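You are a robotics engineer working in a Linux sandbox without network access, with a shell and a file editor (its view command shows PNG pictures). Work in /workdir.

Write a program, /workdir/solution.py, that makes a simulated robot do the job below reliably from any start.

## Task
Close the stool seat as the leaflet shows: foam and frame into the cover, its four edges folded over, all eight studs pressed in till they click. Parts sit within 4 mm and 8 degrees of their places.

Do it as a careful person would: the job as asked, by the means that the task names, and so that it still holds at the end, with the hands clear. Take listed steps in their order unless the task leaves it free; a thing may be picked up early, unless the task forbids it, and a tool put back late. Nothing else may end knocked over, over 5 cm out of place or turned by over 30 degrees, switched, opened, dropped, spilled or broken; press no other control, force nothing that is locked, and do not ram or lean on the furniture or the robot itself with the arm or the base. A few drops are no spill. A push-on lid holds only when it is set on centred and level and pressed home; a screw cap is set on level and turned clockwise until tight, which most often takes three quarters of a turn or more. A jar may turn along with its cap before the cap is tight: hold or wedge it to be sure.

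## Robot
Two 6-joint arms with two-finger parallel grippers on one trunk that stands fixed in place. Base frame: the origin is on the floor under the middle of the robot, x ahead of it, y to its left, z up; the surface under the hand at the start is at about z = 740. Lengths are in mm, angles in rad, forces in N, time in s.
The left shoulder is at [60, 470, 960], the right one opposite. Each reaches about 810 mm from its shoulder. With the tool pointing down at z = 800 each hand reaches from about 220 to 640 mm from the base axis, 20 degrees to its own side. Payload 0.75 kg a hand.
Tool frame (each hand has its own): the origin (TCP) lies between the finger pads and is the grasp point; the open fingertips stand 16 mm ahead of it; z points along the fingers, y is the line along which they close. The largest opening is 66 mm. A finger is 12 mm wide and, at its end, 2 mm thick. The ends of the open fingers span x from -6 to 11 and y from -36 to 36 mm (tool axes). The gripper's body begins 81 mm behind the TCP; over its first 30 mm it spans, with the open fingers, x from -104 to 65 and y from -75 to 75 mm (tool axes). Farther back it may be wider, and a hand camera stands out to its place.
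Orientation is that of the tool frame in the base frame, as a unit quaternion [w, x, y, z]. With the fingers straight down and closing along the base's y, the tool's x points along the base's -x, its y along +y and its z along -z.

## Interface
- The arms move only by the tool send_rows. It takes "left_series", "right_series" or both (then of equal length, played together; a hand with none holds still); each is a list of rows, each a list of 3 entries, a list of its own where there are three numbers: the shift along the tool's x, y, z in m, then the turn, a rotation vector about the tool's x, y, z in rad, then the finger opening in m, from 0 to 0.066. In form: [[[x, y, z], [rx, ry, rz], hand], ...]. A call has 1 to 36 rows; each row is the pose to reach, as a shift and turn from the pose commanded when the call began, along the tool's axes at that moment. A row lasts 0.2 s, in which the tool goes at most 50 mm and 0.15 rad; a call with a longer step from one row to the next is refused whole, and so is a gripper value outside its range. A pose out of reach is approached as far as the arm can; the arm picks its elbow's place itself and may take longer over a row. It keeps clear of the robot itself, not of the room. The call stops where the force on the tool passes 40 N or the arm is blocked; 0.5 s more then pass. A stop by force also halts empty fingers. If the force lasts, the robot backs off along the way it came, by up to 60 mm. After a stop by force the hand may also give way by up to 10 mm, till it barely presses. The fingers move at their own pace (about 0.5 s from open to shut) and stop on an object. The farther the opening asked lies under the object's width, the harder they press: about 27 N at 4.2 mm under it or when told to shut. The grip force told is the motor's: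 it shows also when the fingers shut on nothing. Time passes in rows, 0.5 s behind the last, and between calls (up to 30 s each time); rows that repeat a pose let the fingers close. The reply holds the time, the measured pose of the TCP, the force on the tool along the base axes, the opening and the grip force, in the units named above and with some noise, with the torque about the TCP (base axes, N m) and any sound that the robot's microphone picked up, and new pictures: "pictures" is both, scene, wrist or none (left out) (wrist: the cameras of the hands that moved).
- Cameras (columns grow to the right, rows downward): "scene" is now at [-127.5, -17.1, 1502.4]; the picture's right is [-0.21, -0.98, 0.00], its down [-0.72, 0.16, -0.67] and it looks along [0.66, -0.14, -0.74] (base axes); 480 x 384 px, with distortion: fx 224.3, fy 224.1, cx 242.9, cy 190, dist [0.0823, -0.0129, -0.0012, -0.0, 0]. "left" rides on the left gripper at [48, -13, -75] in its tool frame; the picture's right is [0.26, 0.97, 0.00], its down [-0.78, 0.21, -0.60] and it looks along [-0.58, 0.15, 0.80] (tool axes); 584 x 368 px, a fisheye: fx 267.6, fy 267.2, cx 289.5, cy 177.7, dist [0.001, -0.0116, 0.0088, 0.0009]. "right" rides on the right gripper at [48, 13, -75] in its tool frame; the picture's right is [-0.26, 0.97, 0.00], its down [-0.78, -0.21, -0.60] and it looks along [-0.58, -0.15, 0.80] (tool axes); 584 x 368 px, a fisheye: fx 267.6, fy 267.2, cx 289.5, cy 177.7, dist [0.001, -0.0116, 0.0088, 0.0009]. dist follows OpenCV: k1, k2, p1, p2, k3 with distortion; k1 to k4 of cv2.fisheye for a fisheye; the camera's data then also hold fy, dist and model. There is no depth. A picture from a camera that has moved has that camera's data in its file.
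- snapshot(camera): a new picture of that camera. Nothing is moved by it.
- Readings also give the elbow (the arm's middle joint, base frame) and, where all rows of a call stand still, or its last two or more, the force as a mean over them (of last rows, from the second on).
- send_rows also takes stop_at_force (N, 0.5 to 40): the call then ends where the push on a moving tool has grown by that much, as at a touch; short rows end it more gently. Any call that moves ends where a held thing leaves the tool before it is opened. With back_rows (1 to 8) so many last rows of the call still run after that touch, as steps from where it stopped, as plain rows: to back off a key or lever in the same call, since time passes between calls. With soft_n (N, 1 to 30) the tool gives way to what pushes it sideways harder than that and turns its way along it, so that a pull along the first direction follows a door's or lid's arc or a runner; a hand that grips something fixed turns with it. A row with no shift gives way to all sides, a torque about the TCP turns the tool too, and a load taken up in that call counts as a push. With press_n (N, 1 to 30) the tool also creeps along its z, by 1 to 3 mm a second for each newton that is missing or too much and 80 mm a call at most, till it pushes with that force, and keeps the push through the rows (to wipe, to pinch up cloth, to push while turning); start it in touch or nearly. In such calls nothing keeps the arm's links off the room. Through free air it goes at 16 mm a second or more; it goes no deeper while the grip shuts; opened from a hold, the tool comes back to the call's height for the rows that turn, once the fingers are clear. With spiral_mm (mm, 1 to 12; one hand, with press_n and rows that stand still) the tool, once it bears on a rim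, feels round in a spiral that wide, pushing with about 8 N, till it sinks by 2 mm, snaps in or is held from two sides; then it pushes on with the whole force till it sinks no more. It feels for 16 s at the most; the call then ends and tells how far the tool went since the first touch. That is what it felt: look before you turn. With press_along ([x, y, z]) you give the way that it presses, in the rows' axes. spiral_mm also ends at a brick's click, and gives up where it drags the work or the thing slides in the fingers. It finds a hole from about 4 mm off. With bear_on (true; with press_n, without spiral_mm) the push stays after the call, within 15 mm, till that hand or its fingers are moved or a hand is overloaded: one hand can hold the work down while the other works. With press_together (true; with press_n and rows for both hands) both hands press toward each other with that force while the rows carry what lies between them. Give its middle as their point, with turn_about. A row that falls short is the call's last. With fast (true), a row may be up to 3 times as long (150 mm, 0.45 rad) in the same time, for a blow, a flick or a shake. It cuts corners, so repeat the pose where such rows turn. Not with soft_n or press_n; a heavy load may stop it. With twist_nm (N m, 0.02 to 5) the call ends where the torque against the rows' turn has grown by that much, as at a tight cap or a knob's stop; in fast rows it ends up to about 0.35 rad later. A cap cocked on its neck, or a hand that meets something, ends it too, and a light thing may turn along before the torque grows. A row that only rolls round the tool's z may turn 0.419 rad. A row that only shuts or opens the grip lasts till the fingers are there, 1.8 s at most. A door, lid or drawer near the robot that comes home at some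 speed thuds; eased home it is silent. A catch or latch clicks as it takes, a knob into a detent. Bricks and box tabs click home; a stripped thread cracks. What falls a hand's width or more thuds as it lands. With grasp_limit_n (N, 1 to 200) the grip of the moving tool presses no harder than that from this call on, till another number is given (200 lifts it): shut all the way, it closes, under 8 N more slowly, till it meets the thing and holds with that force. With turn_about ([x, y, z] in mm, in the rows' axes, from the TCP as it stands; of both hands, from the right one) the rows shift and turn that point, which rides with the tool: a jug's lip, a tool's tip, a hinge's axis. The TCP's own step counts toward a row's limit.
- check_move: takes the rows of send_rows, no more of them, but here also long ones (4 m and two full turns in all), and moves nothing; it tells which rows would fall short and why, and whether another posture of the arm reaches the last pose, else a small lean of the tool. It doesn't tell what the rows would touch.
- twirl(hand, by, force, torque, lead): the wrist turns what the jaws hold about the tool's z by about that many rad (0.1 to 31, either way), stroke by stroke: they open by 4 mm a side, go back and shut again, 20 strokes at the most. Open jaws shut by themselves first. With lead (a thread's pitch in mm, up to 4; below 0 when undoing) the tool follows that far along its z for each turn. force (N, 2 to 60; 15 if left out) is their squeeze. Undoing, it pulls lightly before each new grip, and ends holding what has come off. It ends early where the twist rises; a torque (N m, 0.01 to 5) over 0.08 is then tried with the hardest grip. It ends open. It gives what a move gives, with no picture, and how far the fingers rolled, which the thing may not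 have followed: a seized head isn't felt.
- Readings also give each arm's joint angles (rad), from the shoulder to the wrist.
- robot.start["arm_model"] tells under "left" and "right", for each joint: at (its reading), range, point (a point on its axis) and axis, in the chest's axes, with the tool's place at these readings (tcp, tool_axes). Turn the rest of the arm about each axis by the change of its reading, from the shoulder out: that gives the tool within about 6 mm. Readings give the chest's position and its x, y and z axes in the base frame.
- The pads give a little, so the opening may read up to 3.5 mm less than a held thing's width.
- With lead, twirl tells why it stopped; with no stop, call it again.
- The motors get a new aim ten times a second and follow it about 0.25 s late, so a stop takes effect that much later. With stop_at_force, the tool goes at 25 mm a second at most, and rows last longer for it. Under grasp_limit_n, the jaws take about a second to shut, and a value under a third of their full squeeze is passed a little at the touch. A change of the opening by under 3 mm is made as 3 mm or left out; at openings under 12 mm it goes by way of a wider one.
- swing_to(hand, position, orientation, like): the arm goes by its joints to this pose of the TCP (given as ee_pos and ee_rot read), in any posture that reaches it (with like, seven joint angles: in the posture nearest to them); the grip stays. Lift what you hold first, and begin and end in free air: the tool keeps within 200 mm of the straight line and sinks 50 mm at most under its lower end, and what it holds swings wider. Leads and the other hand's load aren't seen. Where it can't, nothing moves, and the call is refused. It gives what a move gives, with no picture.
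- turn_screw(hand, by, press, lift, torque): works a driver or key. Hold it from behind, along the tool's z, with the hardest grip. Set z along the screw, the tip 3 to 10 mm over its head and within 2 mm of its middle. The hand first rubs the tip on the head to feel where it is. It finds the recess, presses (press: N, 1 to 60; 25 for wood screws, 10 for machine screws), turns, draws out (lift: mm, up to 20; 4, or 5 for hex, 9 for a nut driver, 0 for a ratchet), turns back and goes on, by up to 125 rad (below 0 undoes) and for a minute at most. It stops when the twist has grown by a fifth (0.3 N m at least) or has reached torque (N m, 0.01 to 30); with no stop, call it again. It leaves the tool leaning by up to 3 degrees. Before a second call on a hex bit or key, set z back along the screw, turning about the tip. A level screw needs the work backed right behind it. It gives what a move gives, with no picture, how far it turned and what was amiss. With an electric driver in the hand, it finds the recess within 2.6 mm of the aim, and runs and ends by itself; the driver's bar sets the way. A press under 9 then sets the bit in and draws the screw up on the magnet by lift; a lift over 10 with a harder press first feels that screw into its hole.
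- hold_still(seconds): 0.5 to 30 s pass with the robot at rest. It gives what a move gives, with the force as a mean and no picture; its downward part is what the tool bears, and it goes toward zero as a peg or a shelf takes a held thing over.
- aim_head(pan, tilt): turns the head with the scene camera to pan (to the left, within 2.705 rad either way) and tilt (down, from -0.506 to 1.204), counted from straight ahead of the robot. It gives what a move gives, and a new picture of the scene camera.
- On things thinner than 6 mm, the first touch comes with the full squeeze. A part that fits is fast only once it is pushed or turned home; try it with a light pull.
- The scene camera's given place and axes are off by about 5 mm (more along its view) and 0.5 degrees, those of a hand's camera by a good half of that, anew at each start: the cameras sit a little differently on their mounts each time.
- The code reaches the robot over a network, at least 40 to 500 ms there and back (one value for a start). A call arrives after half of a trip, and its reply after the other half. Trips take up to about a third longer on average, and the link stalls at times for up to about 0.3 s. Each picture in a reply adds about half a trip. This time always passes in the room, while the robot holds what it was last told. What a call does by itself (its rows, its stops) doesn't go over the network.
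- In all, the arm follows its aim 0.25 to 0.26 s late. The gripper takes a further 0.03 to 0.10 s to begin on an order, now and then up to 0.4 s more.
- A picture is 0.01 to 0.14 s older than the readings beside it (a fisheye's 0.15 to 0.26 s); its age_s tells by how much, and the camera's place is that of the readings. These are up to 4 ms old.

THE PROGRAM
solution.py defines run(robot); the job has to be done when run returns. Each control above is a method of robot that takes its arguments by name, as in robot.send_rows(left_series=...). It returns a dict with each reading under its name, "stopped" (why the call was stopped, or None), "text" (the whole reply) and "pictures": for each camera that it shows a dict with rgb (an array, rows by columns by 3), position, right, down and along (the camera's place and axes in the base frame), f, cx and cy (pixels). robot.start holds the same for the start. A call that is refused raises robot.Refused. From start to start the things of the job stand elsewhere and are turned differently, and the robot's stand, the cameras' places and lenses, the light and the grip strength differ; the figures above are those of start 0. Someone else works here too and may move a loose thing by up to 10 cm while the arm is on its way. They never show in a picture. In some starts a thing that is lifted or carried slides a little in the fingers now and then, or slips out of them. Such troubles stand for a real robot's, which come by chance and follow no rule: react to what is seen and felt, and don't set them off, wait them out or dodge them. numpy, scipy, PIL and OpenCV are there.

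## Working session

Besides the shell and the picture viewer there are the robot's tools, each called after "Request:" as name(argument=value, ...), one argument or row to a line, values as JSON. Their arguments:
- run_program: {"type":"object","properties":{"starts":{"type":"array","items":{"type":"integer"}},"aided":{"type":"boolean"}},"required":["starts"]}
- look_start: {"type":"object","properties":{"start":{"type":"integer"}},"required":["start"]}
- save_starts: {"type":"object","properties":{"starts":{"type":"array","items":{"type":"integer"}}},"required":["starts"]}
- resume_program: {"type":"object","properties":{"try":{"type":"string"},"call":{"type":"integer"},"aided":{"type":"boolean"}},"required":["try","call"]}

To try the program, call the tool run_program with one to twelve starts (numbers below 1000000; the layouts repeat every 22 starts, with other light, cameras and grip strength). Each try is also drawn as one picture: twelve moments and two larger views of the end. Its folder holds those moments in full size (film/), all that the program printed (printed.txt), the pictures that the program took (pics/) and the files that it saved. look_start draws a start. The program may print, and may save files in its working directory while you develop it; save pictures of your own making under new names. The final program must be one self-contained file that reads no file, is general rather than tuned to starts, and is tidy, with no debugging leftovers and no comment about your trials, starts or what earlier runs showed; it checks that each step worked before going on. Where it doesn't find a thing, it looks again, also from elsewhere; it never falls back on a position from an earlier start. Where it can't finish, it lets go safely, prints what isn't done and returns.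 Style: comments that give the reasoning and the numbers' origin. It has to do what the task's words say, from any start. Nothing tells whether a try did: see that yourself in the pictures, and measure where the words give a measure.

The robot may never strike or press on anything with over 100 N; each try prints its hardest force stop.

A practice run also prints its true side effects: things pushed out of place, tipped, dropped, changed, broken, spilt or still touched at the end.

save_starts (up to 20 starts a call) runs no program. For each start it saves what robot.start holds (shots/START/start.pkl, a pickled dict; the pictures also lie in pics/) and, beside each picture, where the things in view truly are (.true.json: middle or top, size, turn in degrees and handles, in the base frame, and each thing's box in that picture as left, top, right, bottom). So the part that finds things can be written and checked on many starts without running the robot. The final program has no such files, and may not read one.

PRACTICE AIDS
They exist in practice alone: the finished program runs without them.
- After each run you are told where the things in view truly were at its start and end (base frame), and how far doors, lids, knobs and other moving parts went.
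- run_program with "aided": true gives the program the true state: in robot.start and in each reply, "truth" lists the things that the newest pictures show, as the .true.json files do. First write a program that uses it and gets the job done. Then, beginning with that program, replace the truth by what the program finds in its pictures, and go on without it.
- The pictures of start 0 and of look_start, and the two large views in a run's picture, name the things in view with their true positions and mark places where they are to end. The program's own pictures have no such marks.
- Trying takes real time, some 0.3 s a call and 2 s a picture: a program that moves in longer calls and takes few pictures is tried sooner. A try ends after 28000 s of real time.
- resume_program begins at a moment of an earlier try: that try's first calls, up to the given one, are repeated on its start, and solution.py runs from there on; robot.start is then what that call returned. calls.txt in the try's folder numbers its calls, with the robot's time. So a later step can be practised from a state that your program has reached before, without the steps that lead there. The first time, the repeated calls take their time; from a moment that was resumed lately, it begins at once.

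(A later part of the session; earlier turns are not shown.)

```bash
cd /workdir; ls; ls src dev runs; cat src/10_geometry.py src/20_edges.py src/25_shapes.py
```

```text
dev
pics
runs
shots
solution.py
src
start0
view
dev:
__pycache__
cal.pkl
core.py
exp.py
fit.py
helpers.py
jl.py
lib.py
maps.pkl
pl.py
runner.py
sheet.py
summ.py
t1.py
t10.py
t11.py
t12.py
t13.py
t14.py
t15.py
t16.py
t17.py
t18.py
t19.py
t2.py
t20.py
t21.py
t3.py
t4.py
t5.py
t6.py
t7.py
t8.py
t9.py

runs:
002_start1
003_start3
004_start3
005_start3
006_start3
006_start7
007_start14
008_start14
009_start0
009_start3
010_start0
011_start3
012_start3
013_start3
014_start3
015_start3
016_start3
017_start3
018_start3
019_start3
020_start3
021_start3
022_start3
023_start3
024_start3
025_start3
026_start3
027_start3
028_start3
029_start3
030_start3

src:
10_geometry.py
20_edges.py
25_shapes.py
30_map.py
40_room.py
50_arm.py
60_cell.py
import itertools

import cv2
import numpy as np
from scipy.ndimage import gaussian_filter1d
from scipy.optimize import least_squares, nnls
from scipy.spatial.transform import Rotation

DEG = np.pi / 180
TABLE = 740.0
UP = np.array([0.0, 0.0, 1.0])


class Trouble(Exception):
    """A step did not work; the message says what is wrong."""


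# ---------------------------------------------------------------- geometry

def rot_y(a):
    c, s = np.cos(a), np.sin(a)
    return np.array([[c, 0, s], [0, 1, 0], [-s, 0, c]])


def rot_z(a):
    c, s = np.cos(a), np.sin(a)
    return np.array([[c, -s, 0], [s, c, 0], [0, 0, 1]])


def rot(vector):
    return cv2.Rodrigues(np.asarray(vector, float))[0]


def rot_vector(R):
    return Rotation.from_matrix(R).as_rotvec()


def unit(v):
    return v / (np.linalg.norm(v, axis=-1, keepdims=True) + 1e-12)


def wrap(a, period=2 * np.pi):
    return (a + period / 2) % period - period / 2


def heading(a):
    return np.array([np.cos(a), np.sin(a), 0.0])


def tool_axes(azimuth, lean=0.0):
    """Tool closing level and across the azimuth, its tips leant that way.

    With a positive lean the hand camera is on the low side of the hand."""
    return rot_z(azimuth) @ rot_y(np.pi - lean)


def placed(points, pose, z=TABLE):
    """Points of a level thing at pose (x, y, yaw), in the base frame."""
    return np.asarray(points, float) @ rot_z(pose[2]).T + [pose[0], pose[1], z]


# The arm, as robot.start["arm_model"] and the readings give it: base yaw,
# shoulder, elbow and a roll-pitch-roll wrist. The left arm's yaw and rolls
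# count the other way round.
SIDE = {"right": 1, "left": -1}
UPPER_ARM, UPPER_BEND = np.hypot(300, 59.55), np.arctan2(59.55, 300)
FOREARM, HAND = 300.0, 199.7


def shoulder(hand):
    return np.array([60.0, -470.0 * SIDE[hand], 960.0])


def links(hand, q):
    """Elbow, wrist, TCP, tool axes and the six joint axes."""
    s = SIDE[hand]
    base = rot_z(s * q[0])
    elbow = shoulder(hand) + base @ rot_y(q[1] + UPPER_BEND)[:, 2] * UPPER_ARM
    forearm = base @ rot_y(q[1] + q[2])
    wrist = elbow + forearm[:, 2] * FOREARM
    rolled = forearm @ rot_z(s * q[3])
    R = rolled @ rot_y(q[4]) @ rot_z(s * q[5])
    axes = np.array([s * UP, base[:, 1], base[:, 1], s * forearm[:, 2],
                     rolled[:, 1], s * R[:, 2]])
    return elbow, wrist, wrist + R[:, 2] * HAND, R, axes


def forward(hand, q):
    return links(hand, q)[2:4]


def jacobian(hand, q):
    """Shift of the TCP (mm) and turn (rad) for each joint, 6 x 6."""
    elbow, wrist, p, _, axes = links(hand, q)
    pivots = np.array([shoulder(hand)] * 2 + [elbow] + [wrist] * 3)
    return np.vstack([np.cross(axes, p - pivots).T, axes.T])


def inverse(hand, p, R):
    """Joint angles with the elbow up and the wrist bent down, or None."""
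    s = SIDE[hand]
    w = np.asarray(p, float) - R[:, 2] * HAND - shoulder(hand)
    d = np.linalg.norm(w)
    if not 100 < d < UPPER_ARM + FOREARM - 0.5:
        return None
    yaw, slope = np.arctan2(w[1], w[0]), np.arccos(w[2] / d)
    upper = slope - np.arccos((UPPER_ARM**2 + d * d - FOREARM**2) / (2 * UPPER_ARM * d))
    fore = slope + np.arccos((FOREARM**2 + d * d - UPPER_ARM**2) / (2 * FOREARM * d))
    M = (rot_z(yaw) @ rot_y(fore)).T @ R
    return np.array([s * yaw, upper - UPPER_BEND, fore - upper + UPPER_BEND,
                     s * np.arctan2(M[1, 2], M[0, 2]), np.arccos(np.clip(M[2, 2], -1, 1)),
                     s * np.arctan2(M[2, 1], -M[2, 0])])


def read_joints(reply, hand):
    """The joint readings (0.09 degree steps), refined by the finer TCP reading."""
    q = np.delete(np.array(reply[hand + "_joint angles"], float), 2)
    J = jacobian(hand, q)[:3]
    miss = np.array(reply[hand + "_ee_pos"]) - forward(hand, q)[0]
    return q + J.T @ np.linalg.solve(J @ J.T + 1e4 * np.eye(3), miss)


def sample(image, uv, how=cv2.INTER_LINEAR):
    """The image at pixel positions uv (..., 2); 0 outside it."""
    flat = np.asarray(uv, np.float32).reshape(-1, uv.shape[-2] if uv.ndim > 1 else 1, 2)
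    return cv2.remap(image, flat, None, how).reshape(uv.shape[:-1] + image.shape[2:])


class Picture:
    """A picture with its lens and its camera's place p and axes R."""

    def __init__(self, name, data):
        self.name = name
        self.rgb = np.asarray(data["rgb"], np.float32)
        self.fisheye = data["model"] == "fisheye"
        self.f = np.array([data["f"], data["fy"]])
        self.c = np.array([data["cx"], data["cy"]])
        self.k = np.array(data["dist"], float)
        self.p = np.array(data["position"], float)
        u, _, v = np.linalg.svd(np.array([data["right"], data["down"], data["along"]]).T)
        self.R = u @ v
        self.told = self.p, self.R
        self.q = None
        self.free = np.ones(self.rgb.shape[:2], np.uint8)   # 0 where the robot hides the room

    def pixels(self, X):
        """Pixels of points given in the camera's axes."""
        k = self.k
        if self.fisheye:
            r = np.hypot(X[..., 0], X[..., 1]) + 1e-9
            t = np.minimum(np.arctan2(r, X[..., 2]), 1.5)
            scale = t * np.polyval([k[3], k[2], k[1], k[0], 1], t * t) / r
            return X[..., :2] * scale[..., None] * self.f + self.c
        xy = X[..., :2] / np.maximum(X[..., 2:], 1.0)
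        x, y = xy[..., 0], xy[..., 1]
        r2 = np.minimum(x * x + y * y, 4.0)
        m = 1 + r2 * (k[0] + r2 * (k[1] + r2 * k[4]))
        return np.stack([x * m + 2 * k[2] * x * y + k[3] * (r2 + 2 * x * x),
                         y * m + k[2] * (r2 + 2 * y * y) + 2 * k[3] * x * y], -1) * self.f + self.c

    def project(self, X):
        return self.pixels((np.asarray(X, float) - self.p) @ self.R)

    def rays(self, uv):
        """Unit directions in the base frame; the lens model is undone by iteration."""
        uv = np.asarray(uv, float)
        m = (uv - self.c) / self.f
        for _ in range(12):
            t = np.linalg.norm(m, axis=-1, keepdims=True) + 1e-12
            d = (np.concatenate([m * np.sin(t) / t, np.cos(t)], -1) if self.fisheye
                 else np.concatenate([m, np.ones_like(t)], -1))
            m = m + (uv - self.pixels(d)) / self.f * (1.0 if self.fisheye else 0.8)
        return unit(d) @ self.R.T

    def on_plane(self, uv, z):
        d = self.rays(uv)
        return self.p + d * ((z - self.p[2]) / np.minimum(d[..., 2:], -1e-3))

    def shows(self, X):
        return sample(self.free, self.project(X), cv2.INTER_NEAREST) > 0


# ---------------------------------------------------------------- fitting outlines to pictures

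class Outline:
    """Points on the edges of a thing: place, tangent, the way to the darker
    side and the normal of the face that has to be seen for the edge to count."""

    def __init__(self, points, tangents, darker, normals):
        self.parts = [np.array(np.broadcast_to(a, np.shape(points)), float)
                      for a in (points, tangents, darker, normals)]
        self.points, self.tangents, self.darker, self.normals = self.parts

    def __add__(self, other):
        return Outline(*(np.vstack(pair) for pair in zip(self.parts, other.parts)))

    def moved(self, R, shift=(0, 0, 0)):
        return Outline(self.points @ R.T + shift, *(a @ R.T for a in self.parts[1:]))

    def only(self, keep):
        return Outline(*(a[keep] for a in self.parts))


def line(a, b, darker, normal=UP, step=6.0, inset=3.0):
    a, b = np.array(a, float), np.array(b, float)
    length = np.linalg.norm(b - a)
    s = np.linspace(inset, length - inset, max(2, int(length / step)))
    return Outline(a + s[:, None] * unit(b - a), unit(b - a), darker, normal)


def rectangle(half, z, dark_outside, inset):
    sign = 1 if dark_outside else -1
    sides = [line([half[k % 2], -half[1 - k % 2], z], [half[k % 2], half[1 - k % 2], z],
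                  [sign, 0, 0], inset=inset).moved(rot_z(k * np.pi / 2)) for k in range(4)]
    return sum(sides[1:], sides[0])


def hole(centre, radius, count):
    a = np.arange(count) * 2 * np.pi / count
    out = np.stack([np.cos(a), np.sin(a), 0 * a], 1)
    return Outline(out * radius + centre, np.cross(UP, out), -out, UP)


def find_edges(pic, grey, outline, reach, free):
    """Looks across each point of an outline (camera axes) for the step to darker.

    Gives which points are in view, which have a step, its pixel and the way across."""
    X = outline.points
    uv = pic.pixels(X)
    along = unit(pic.pixels(X + 0.5 * outline.tangents) - uv)
    across = np.stack([-along[:, 1], along[:, 0]], 1)
    across *= np.sign(((pic.pixels(X + 0.5 * outline.darker) - uv) * across).sum(1))[:, None]
    s = np.arange(-reach - 2, reach + 2.01, 0.5)
    grid = uv[:, None] + s[:, None] * across[:, None]
    profile = sum(sample(grey, grid + k * along[:, None]) for k in (-1, 0, 1)) / 3
    open_view = sample(free, grid, cv2.INTER_NEAREST) > 0
    fall = -2 * gaussian_filter1d(profile, 1.6, axis=1, order=1) * open_view
    fall[:, :3] = fall[:, -3:] = 0
    n = np.arange(len(X))
    i = (fall * np.exp(-0.5 * (s / reach) ** 2)).argmax(1)
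    for _ in range(3):                      # from the weighted peak to the true one
        i = np.clip(i, 1, len(s) - 2)
        i = i + (fall[n, i + 1] > fall[n, i]) - 1 * (fall[n, i - 1] > fall[n, i])
    i = np.clip(i, 1, len(s) - 2)
    a, b, c = fall[n, i - 1], fall[n, i], fall[n, i + 1]
    offset = s[i] + 0.25 * (a - c) / np.minimum(a - 2 * b + c, -1e-6)
    seen = open_view[:, len(s) // 2] & ((unit(X) * outline.normals).sum(1) < -0.12)
    # The grain gives slopes of 1 to 2 grey levels a pixel; real edges give over 10.
    found = seen & (b > 5) & (a > 0) & (c > 0) & (np.abs(offset) <= reach)
    return seen, found, uv + across * offset[:, None], across


class Fit:
    """Fits outline_at(x), given in the camera's axes, to the picture's edges.

    The numbers x are scaled so that about 1 is to be expected of each. One more
    number takes up the glare, by which bright faces look up to 0.5 px too large."""

    def __init__(self, pic, outline_at, count, reaches, grey=None, free=None):
        grey = pic.rgb[..., 0] if grey is None else grey
        free = pic.free if free is None else free
        x = np.zeros(count + 1)
        for reach in reaches:
            seen, found, uv, across = find_edges(pic, grey, outline_at(x[:-1]), reach, free)

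            def misses(x):
                miss = ((pic.pixels(outline_at(x[:-1]).points) - uv) * across).sum(1)
                return (miss + 0.3 * x[-1])[found]

            scatter = max(0.25, reach / 6)
            for _ in range(3):
                r = misses(x)
                J = np.array([misses(x + 1e-3 * e) - r for e in np.eye(count + 1)]).T / 1e-3
                w = 1 / (scatter**2 + r * r)                # Cauchy weights
                x = x - np.linalg.solve(J.T * w @ J + np.eye(count + 1), J.T @ (w * r) + x)
        r = misses(x)
        self.x, self.outline = x[:-1], outline_at(x[:-1])
        self.seen, self.good = seen, found.copy()
        self.good[found] = np.abs(r) < 0.8
        self.uv, self.across = uv, across
        self.count = int(self.good.sum())
        self.share = self.count / max(seen.sum(), 1)


def fit_pose(pic, outline, R, shift, reaches, mm=10.0, degrees=3.0, **options):
    """Fits all six freedoms of an outline that has axes R and origin shift in the camera's.

    It may be expected to be off by so many mm along and degrees about its own axes."""
    def pose(x):
        return R @ rot(x[3:] * degrees * DEG), shift + R @ (x[:3] * mm)

    fit = Fit(pic, lambda x: outline.moved(*pose(x)), 6, reaches, **options)
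    fit.R, fit.shift = pose(fit.x)
    return fit


def fit_level(pic, outline, pose, z, reaches, **options):
    """Fits a thing that is expected at a level pose (x, y, yaw) with its origin at height z."""
    fit = fit_pose(pic, outline, pic.R.T @ rot_z(pose[2]), pic.R.T @ (np.r_[pose[:2], z] - pic.p),
                   reaches, **options)
    fit.axes, fit.place = pic.R @ fit.R, pic.p + pic.R @ fit.shift
    fit.pose = np.r_[fit.place[:2], np.arctan2(fit.axes[1, 0], fit.axes[0, 0])]
    return fit


def search(pic, outline, centre, span, yaws, z=TABLE, cell=4.0, best=4):
    """The likeliest poses of a level outline within span (x, y) of centre.

    The picture is laid out as top views, one for each height in the outline, and
    the fall in brightness across the outline is summed for every place and yaw."""
    margin = np.abs(outline.points[:, :2]).max() * 1.42 + 2 * cell
    pad = int(margin / cell)
    nx, ny = (2 * int(s / cell) + 1 for s in span)
    xs = centre[0] + cell * (np.arange(nx + 2 * pad) - pad - nx // 2)
    ys = centre[1] + cell * (np.arange(ny + 2 * pad) - pad - ny // 2)
    X, Y = np.meshgrid(xs, ys, indexing="ij")
    grey = cv2.GaussianBlur(pic.rgb[..., 0], (0, 0), 1.5 if pic.fisheye else 0.5)
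    levels = np.round(outline.points[:, 2] / 5) * 5
    falls = {}
    for level in np.unique(levels):
        uv = pic.project(np.stack([X, Y, 0 * X + z + level], -1))
        free = cv2.erode(sample(pic.free, uv, cv2.INTER_NEAREST), np.ones((3, 3), np.uint8))
        fall = -np.array(np.gradient(sample(grey, uv)))
        fall *= free / (np.hypot(*fall) + 12)       # all clear edges count alike
        falls[level] = [cv2.GaussianBlur(f, (0, 0), 0.9) for f in fall]
    scores = np.zeros((len(yaws), nx, ny), np.float32)
    for score, yaw in zip(scores, yaws):
        turned = outline.moved(rot_z(yaw))
        cells = np.round(turned.points[:, :2] / cell).astype(int) + pad
        ways = unit(turned.darker[:, :2]).astype(np.float32)
        for (i, j), way, level in zip(cells[::2], ways[::2], levels[::2]):
            for k in (0, 1):
                score += way[k] * falls[level][k][i:i + nx, j:j + ny]
    poses = []
    for _ in range(best):
        k, i, j = np.unravel_index(scores.argmax(), scores.shape)
        poses.append(np.array([xs[i + pad], ys[j + pad], yaws[k]]))
        scores[np.abs(wrap(yaws - yaws[k], np.pi)) < 7 * DEG,
               max(i - 3, 0):i + 4, max(j - 3, 0):j + 4] = -1e9
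    return poses


# ---------------------------------------------------------------- the parts
# All sizes are measured in the hand cameras' pictures. A part's own x runs along
# its longer side, and its origin lies under its middle.

RIM = 49.0                      # height of the cover's wall, where the edges hinge
HINGE = (141.0, 126.0)          # of the short (0, 2) and the long edges (1, 3)
OPEN = 134 * DEG                # an edge as it lies at first
FRAME_TOP = 64.0                # 4 of cover, 40 of foam, 20 of frame
FOAM = rectangle((135, 120), 40, True, 14) + hole([37, 0, 40], 23, 24) + hole([-37, 0, 40], 23, 24)
FRAME = rectangle((136, 121), 20, True, 10) + rectangle((81, 71), 20, False, 8)
HOLES = np.array([(x * a, y * b, 0.0) for x, y in ((117, 58), (70, 102)) for a in (1, -1) for b in (1, -1)])
FRAME_NEAR = sum((hole(centre + 20 * UP, 3.4, 8) for centre in HOLES), FRAME)


def edge_outline(k, angle, normal):
    """Cover edge k: it rises 14 mm from the hinge, then runs 41.5 mm inward."""
    half, spacing = ((84.7, 58), (99.8, 70))[k % 2]
    outline = line([-41.5, -half, 13.9], [-41.5, half, 13.9], [-1, 0, 0])
    for s in (1, -1):
        outline += line([-41.5, s * half, 13.9], [-15.5, s * (half + 26), 13.9], [-1, s, 0], step=4)
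        outline += hole([-26.4, s * spacing, 13.9], 4.9, 10)
    outline.normals[:] = normal
    return outline.moved(rot_y(angle), [HINGE[k % 2], 0, RIM]).moved(rot_z(k * np.pi / 2))


COVER = sum((edge_outline(k, OPEN, -UP) for k in (1, 2, 3)), edge_outline(0, OPEN, -UP))

# The leaflet is an A3 board that leans back by 30 degrees; its origin is under its front edge.
LEAFLET = (line([2, -210, 4], [2, 210, 4], [-1, 0, 0], step=12)
           + line([150, -210, 261], [150, 210, 261], [1, 0, 0], step=12)
           + line([2, 210, 4], [150, 210, 261], [0, 1, 0], step=14)
           + line([2, -210, 4], [150, -210, 261], [0, -1, 0], step=14))
BLOCK = rectangle((90, 20), 24, True, 3)
OUTLINES = {"cover": COVER, "foam": FOAM, "frame": FRAME, "leaflet": LEAFLET, "block": BLOCK}


def finger_outline(gap):
    """The three edges by which the hand camera sees each fingertip, in tool axes."""
    parts = []
    for s in (1, -1):
        far, near, outer = ([x, s * (gap / 2 + y), 16] for x, y in ((-1.7, 0), (7.8, 0), (7.8, 2.3)))
        parts += [line(far, np.add(far, [-10.7, s * 2.9, -30]), [0, s, 0], -UP, 2.6, 4.5),
                  line(far, near, [0, s, -0.2], -UP, 1.5, 1.5),
                  line(outer, np.add(outer, [5.2, s * 10.5, -25]), [-1, 0, -0.5], -UP, 2.2, 4)]
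    return sum(parts[1:], parts[0])


def finger_hulls(gap):
    """Corners of each finger's blade and of its root, in tool axes."""
    blade = [(x, y, 16) for x in (-1.7, 7.8) for y in (0, 2.3)]
    heel = [(x, y, -44) for x in (-23.2, 20.3) for y in (5.9, 27.4)]
    root = [(x, y, z) for x in (-24, 26) for y in (6, 44) for z in (-42, -74)]
    return [(np.array(hull, float) + [0, gap / 2, 0]) * [1, s, 1]
            for hull in (blade + heel, root) for s in (1, -1)]


TIP = np.array([3.0, 0.0, 16.0])        # midway between the fingertips' ends, in tool axes
```

```bash
cd /workdir; cat src/30_map.py src/40_room.py src/50_arm.py
```

```text
# ---------------------------------------------------------------- self-calibration

# The readings are off by a steady angle in each joint (most in the wrist), by a
# little sag under the hand's weight, and by the camera's seat on the hand. These
# are the sizes to expect: 6 offsets, 4 sags (rad per m of lever), 3 + 3 for the seat.
ARM_SPREAD = np.r_[np.array([2, 1, 1, 3, 2, 3]) * DEG, np.array([0.5, 0.5, 4, 2]) * DEG,
                   [4.0] * 3, [0.4 * DEG] * 3]
SCENE_SPREAD = np.r_[[6.0] * 3, [0.5 * DEG] * 3]
THING_SPREAD = np.array([40.0, 40.0, 0.3])
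SLACK = np.r_[[0.4] * 3, [0.1 * DEG] * 3]       # what this model leaves unexplained


def joint_error(hand, q, values):
    error = values[:6].copy()
    error[1:5] -= values[6:10] * jacobian(hand, q)[2, 1:5] / 1000
    return error


class Sighting:
    """Where a camera saw a thing, or its own fingers (key None), and how surely."""

    def __init__(self, pic, fit, key, z):
        self.name, self.told, self.q, self.z = pic.name, pic.told, pic.q, z
        self.keys = (pic.name,) if key is None else (pic.name, key)
        self.R, self.shift, self.at, self.trust = fit.R, fit.shift, None, 1.0
        X, across = fit.outline.points[fit.good], fit.across[fit.good]
        uv = pic.pixels(X)
        slope = np.array([((pic.pixels(X + 0.01 * e) - uv) * across).sum(1) / 0.01
                          for e in np.eye(3)]).T
        J = np.c_[slope, np.cross(X, slope), np.ones(len(X))]
        miss = ((uv - fit.uv[fit.good]) * across).sum(1)
        # Neighbouring edge points err together, so each counts as 0.5 px only.
        doubt = np.linalg.inv(J.T @ J / 0.25 + np.diag(np.r_[[50.0] * 3, [0.3] * 3, 0.3] ** -2))
        self.best = -(doubt @ J.T @ miss / 0.25)[:6]
        self.weight = np.linalg.inv(np.linalg.cholesky(doubt[:6, :6] + np.diag(SLACK**2)))

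    def misses(self, chart, values):
        if len(self.keys) == 1:
            (p, axes), thing, place = chart.seat(self.name, values), np.eye(3), np.zeros(3)
        else:
            p, axes = chart.camera(self.name, self.told, self.q, values[:-3])
            thing, place = rot_z(values[-1]), np.r_[values[-3:-1], self.z]
        turn = axes.T @ thing @ self.R.T
        miss = np.r_[axes.T @ (place - p) - turn @ self.shift, rot_vector(turn)]
        return self.weight @ (miss - self.best)


class Map:
    """Estimates the arms' errors, the cameras' seats and the things' poses together.

    Each sighting ties a camera to a thing; all are solved by least squares."""

    def __init__(self, start):
        self.values, self.priors, self.seats, self.sightings = {}, {}, {}, []
        self.add("scene", np.zeros(6), SCENE_SPREAD)
        for hand in SIDE:
            self.add(hand, np.zeros(16), ARM_SPREAD)
            p, R = forward(hand, read_joints(start, hand))
            pic = Picture(hand, start["pictures"][hand])
            self.seats[hand] = R.T @ (pic.p - p), R.T @ pic.R

    def add(self, key, values, spread):
        self.values[key] = np.array(values, float)
        self.priors[key] = [np.array(values, float), np.array(spread, float)]

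    def true_joints(self, hand, q):
        return q + joint_error(hand, q, self.values[hand])

    def read_joints(self, hand, q):
        return q - joint_error(hand, q - self.values[hand][:6], self.values[hand])

    def seat(self, hand, values=None):
        values = self.values[hand] if values is None else values
        p, R = self.seats[hand]
        return p + values[10:13], rot(values[13:16]) @ R

    def camera(self, name, told, q, values):
        if name == "scene":
            return told[0] + values[:3], rot(values[3:]) @ told[1]
        p, R = forward(name, q + joint_error(name, q, values))
        seat_p, seat_R = self.seat(name, values)
        return p + R @ seat_p, R @ seat_R

    def correct(self, pic):
        pic.p, pic.R = self.camera(pic.name, pic.told, pic.q, self.values[pic.name])
        return pic

    def note(self, pic, fit, key=None, z=TABLE):
        self.sightings.append(Sighting(pic, fit, key, z))
        self.solve()
        self.correct(pic)

    def solve(self):
        keys = list(self.values)
        ends = np.cumsum([len(self.values[k]) for k in keys])
        where = {k: np.arange(e - len(self.values[k]), e) for k, e in zip(keys, ends)}
        prior, spread = (np.concatenate([self.priors[k][i] for k in keys]) for i in (0, 1))
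        x = np.concatenate([self.values[k] for k in keys])
        for _ in range(6):
            H, g = np.diag(spread ** -2.0), (x - prior) / spread**2
            for s in self.sightings:
                i = np.concatenate([where[k] for k in s.keys])
                if s.at is None or np.abs((x[i] - s.at) / spread[i]).max() > 0.15:
                    s.at, s.r = x[i], s.misses(self, x[i])
                    steps = spread[i] * 1e-4
                    s.J = np.array([s.misses(self, x[i] + e) - s.r
                                    for e in np.diag(steps)]).T / steps
                    r = s.r
                else:                                   # a sighting far off counts less
                    r = s.r + s.J @ (x[i] - s.at)
                    s.trust = 1 / (1 + r @ r / 40)
                H[np.ix_(i, i)] += s.trust * s.J.T @ s.J
                g[i] += s.trust * s.J.T @ r
            x = x - np.linalg.solve(H, g)
        for k in keys:
            self.values[k] = x[where[k]]


# ---------------------------------------------------------------- keeping clear

JOINT_LOW = np.array([-3.05, -1.815, 0.035, -3.05, 0.0, -3.05])
JOINT_HIGH = np.array([3.05, 1.222, 3.107, 3.05, 2.2, 3.05])
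# Kept in hand at the joints' ends: the readings' error, a straight elbow, a straight wrist.
JOINT_SPARE_LOW = np.array([0.1, 0.1, 0.42, 0.1, 0.3, 0.1])
JOINT_SPARE_HIGH = np.array([0.1, 0.06, 0.2, 0.1, 0.08, 0.1])
JOINT_REACH = np.array([600, 600, 450, 200, 200, 100])      # mm that the hand moves for a rad


def within_range(q):
    return (q is not None and (q > JOINT_LOW + JOINT_SPARE_LOW).all()
            and (q < JOINT_HIGH - JOINT_SPARE_HIGH).all())


def hand_balls(hand, gap):
    """The gripper as balls (x, y, z, radius) in tool axes; the first 20 are the fingers."""
    finger = np.array([(0, 1.2, 14.5, 1.6), (6.2, 1.2, 14.5, 1.6), (-2, 3.5, 7, 3), (7, 3.5, 7, 3),
                       (-5, 6.5, -4, 5), (7.5, 6.5, -4, 5), (-8, 10.5, -20, 7.5), (8, 10.5, -20, 7.5),
                       (-12, 16, -40, 12), (10, 16, -40, 12)]) + [0, gap / 2, 0, 0]
    roots = np.array([(x, gap / 2 + 22, -62, 18) for x in (-8, 8)])
    rail = [(x, y, -94, 18) for x in (-14, 14) for y in (-60, -30, 0, 30, 60)]
    body = [(51, 13 * SIDE[hand], -85, 19), (-80, 0, -112, 31), (-45, 0, -112, 31),
            (0, 0, -130, 37), (0, 0, -165, 37), (0, 0, -HAND, 42)]
    mirror = [1, -1, 1, 1]
    return np.vstack([finger, finger * mirror, roots, roots * mirror, rail, body])


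def arm_balls(hand, q, tool_balls):
    elbow, wrist, p, R, _ = links(hand, q)
    forearm = [np.r_[wrist + (elbow - wrist) * s, 45] for s in np.linspace(0.17, 1, 6)]
    return np.vstack([np.c_[tool_balls[:, :3] @ R.T + p, tool_balls[:, 3]], forearm])


def box(pose, low, high, R=np.eye(3)):
    """A box (middle, half sizes, axes) between two corners in the axes of a thing."""
    low, high = np.array(low, float), np.array(high, float)
    return placed(R @ (low + high) / 2, pose), (high - low) / 2, rot_z(pose[2]) @ R


class Obstacles:
    def __init__(self, boxes):
        self.middles, self.halves, self.axes = (np.array(part) for part in zip(*boxes))

    def distances(self, points):
        """From each point to the nearest box; negative inside."""
        local = np.einsum("nbi,bij->nbj", points[:, None] - self.middles, self.axes)
        beyond = np.abs(local) - self.halves
        return (np.linalg.norm(np.maximum(beyond, 0), axis=2)
                + np.minimum(beyond.max(2), 0)).min(1)

    def clearance(self, balls):
        return (self.distances(balls[:, :3]) - balls[:, 3]).min()


NOWHERE = (0.0, 0.0, 0.0)
TABLE_TOP = box(NOWHERE, (-500, -1500, -300), (1500, 1500, 0))
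BASE_PLATE = box(NOWHERE, (-400, -640, 0), (181, 640, 97))      # the robot's own
ARM_FEET = [box((60, -470 * s, 0), (-110, -85, 0), (75, 85, 270)) for s in (1, -1)]
HEAD_POST = box(NOWHERE, (-260, -70, 0), (-60, 70, 850))


# ---------------------------------------------------------------- moving an arm

def friction_lag(hand, q, way):
    """By how much each joint rests off its command after moving that way (+1, -1).

    Measured in free air. The shoulder's friction grows with the lever of the hand's weight."""
    _, wrist, _, R, _ = links(hand, q)
    lever = np.hypot(*(wrist + 90 * R[:, 2] - shoulder(hand))[:2]) / 1000
    falling = np.array([0.17, 0.2 + 4.7 * lever, 0.65, 0.2, 0.4, 0.2])
    rising = np.array([-0.17, 0.25, -0.05, -0.2, -0.1, -0.2])
    return (rising + falling + way * (rising - falling)) / 2 * DEG


class Arm:
    """Moves one arm in true coordinates, making up for its errors and its friction."""

    def __init__(self, robot, hand, chart):
        self.robot, self.hand, self.map = robot, hand, chart
        self.gap = 66.0
        self.take(robot.start)
        self.aim = self.read.copy()     # the joints as last commanded
        self.way = np.zeros(6)          # how each joint last moved
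        self.sag = np.zeros(6)          # lag beyond the friction's, as under a load

    def take(self, reply):
        self.reply = reply
        self.read = read_joints(reply, self.hand)
        self.width = reply[self.hand + "_finger_gap"]
        self.force = np.array(reply[self.hand + "_force"], float)

    @property
    def q(self):
        return self.map.true_joints(self.hand, self.read)

    @property
    def pose(self):
        return forward(self.hand, self.q)

    def send(self, aims, **options):
        """Plays commanded joint angles as rows. Tells whether they ran to their end."""
        steps = []
        for a, b in zip([self.aim] + aims, aims):       # a row may go 50 mm and 0.15 rad
            (p0, R0), (p1, R1) = forward(self.hand, a), forward(self.hand, b)
            size = max(np.linalg.norm(p1 - p0) / 45, np.linalg.norm(rot_vector(R0.T @ R1)) / 0.135)
            steps += list(np.linspace(a, b, int(size) + 2)[1:])
        for first in range(0, len(steps), 36):
            part = steps[first:first + 36]
            p0, R0 = forward(self.hand, self.aim)
            rows = [[(R0.T @ (p - p0) / 1000).tolist(), rot_vector(R0.T @ R).tolist(),
                     float(self.gap) / 1000] for p, R in (forward(self.hand, a) for a in part)]
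            self.take(self.robot.send_rows(**{self.hand + "_series": rows}, **options))
            if self.reply["stopped"]:
                self.aim = self.read.copy()
                return False
            self.aim = part[-1].copy()
        return True

    def resync(self):
        """Rows count from the last command, which is known for sure only after a swing."""
        p, R = forward(self.hand, self.aim)
        x, y, z, w = Rotation.from_matrix(R).as_quat()
        self.take(self.robot.swing_to(hand=self.hand, position=p.tolist(), orientation=[w, x, y, z],
                                      like=np.insert(self.aim, 2, 0).tolist()))
        self.sag[:] = 0

    def grip(self, gap, **options):
        self.gap = gap
        self.send([self.aim] * 3, **options)
        return self.width

    def follow(self, path, pace=28.0, free=True, **options):
        """Leads the joints along a path of true angles, at `pace` mm a row.

        A joint stays put while its command lies within its friction band, so each
        command stands at that end of the band towards which the joint is to move.
        What lag is left in free air is made up for in the next move."""
        goals = np.array([self.read] + [self.map.read_joints(self.hand, q) for q in path])
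        moves = np.array([jacobian(self.hand, (a + b) / 2) @ (b - a) for a, b in zip(goals, goals[1:])])
        lengths = np.maximum(np.linalg.norm(moves[:, :3], axis=1), 330 * np.linalg.norm(moves[:, 3:], axis=1))
        along = np.r_[0, np.cumsum(lengths + 1e-6)]
        count = int(along[-1] / pace) + 1
        speeds = np.r_[0.35, 0.7, np.ones(count - 1), 0.7, 0.35] if along[-1] > 12 else np.ones(count)
        before, aim, aims = self.read, self.aim, []
        for s in np.cumsum(speeds) / speeds.sum() * along[-1]:
            goal = np.array([np.interp(s, along, g) for g in goals.T])
            moving = np.abs(goal - before) > 0.03 * DEG
            self.way = np.where(moving, np.sign(goal - before), self.way)
            before = np.where(moving, goal, before)
            aim = np.where(moving, goal - friction_lag(self.hand, goal, self.way) - self.sag, aim)
            aims.append(aim)
        moved = np.abs(aim - self.aim) > 1e-9
        done = self.send(aims, **options)
        if done and free:
            lag = self.read - self.aim - friction_lag(self.hand, self.read, self.way)
            self.sag += moved * (0.3 if along[-1] > 100 else 0.7) * (lag - self.sag)
        return done

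    def straight(self, p, R=None):
        """The joint path on which the TCP goes straight to a pose."""
        p0, R0 = self.pose
        turn = np.zeros(3) if R is None else rot_vector(R @ R0.T)
        count = int(max(np.linalg.norm(p - p0) / 10, np.linalg.norm(turn) / 0.06)) + 1
        path = [inverse(self.hand, p0 + (p - p0) * s, rot(turn * s) @ R0)
                for s in np.linspace(0, 1, count + 1)[1:]]
        if any(q is None for q in path):
            raise Trouble("a straight move leaves the arm's reach")
        return path

    def go(self, p, R=None, pace=15.0, **options):
        return self.follow(self.straight(p, R), pace, **options)

    def settle(self, p, R, within=1.0, point=TIP, lever=80.0, tries=5):
        """Corrects in free air until a point of the tool is that near its place.

        A turn counts as the shift at the lever's end. Joints are moved on the way
        they last went, where that will do, since turning one back is less exact."""
        for _ in range(tries):
            now, axes = self.pose
            miss = np.r_[p + R @ point - now - axes @ point, lever * rot_vector(R @ axes.T)]
            if np.linalg.norm(miss * [1, 1, 0.6, 0.6, 0.6, 0.6]) < within:
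                break
            J = jacobian(self.hand, self.q)
            J = np.vstack([J[:3] + np.cross(J[3:].T, axes @ point).T, lever * J[3:]]) * DEG
            way = np.where(self.way == 0, 1, self.way)
            costs = np.diag(np.r_[np.full(6, 0.4), 1.5, 4, 2.5, 1.2, 1.2, 0.8])
            on_back = nnls(np.vstack([np.c_[J * way, -J * way], costs]), np.r_[miss, np.zeros(12)])[0]
            self.follow([self.q + way * (on_back[:6] - on_back[6:]) * DEG], 6)

    def reach(self, p, R, pace=15.0, **options):
        self.go(p, R, pace)
        self.settle(p, R, **options)

    def look(self):
        """A picture from the hand at rest, with the fingers masked."""
        self.send([self.aim] * 2, pictures="wrist")
        pic = Picture(self.hand, self.reply["pictures"][self.hand])
        pic.q, pic.gap = self.read, self.width
        return self.mask(self.map.correct(pic))

    def mask(self, pic, margin=5):
        p, R = self.map.seat(self.hand)
        pic.free = np.zeros_like(pic.free)
        cv2.circle(pic.free, tuple(int(c) for c in pic.c), 272, 1, -1)      # the fisheye's disc
        for hull in finger_hulls(pic.gap):
            edges = np.concatenate([np.linspace(a, b, 5) for a, b in itertools.combinations(hull, 2)])
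            shape = cv2.convexHull(np.round(pic.pixels((edges - p) @ R)).astype(np.int32))
            cv2.fillConvexPoly(pic.free, shape, 0)
        pic.free = cv2.erode(pic.free, cv2.getStructuringElement(cv2.MORPH_ELLIPSE, (2 * margin + 1,) * 2))
        return pic
```

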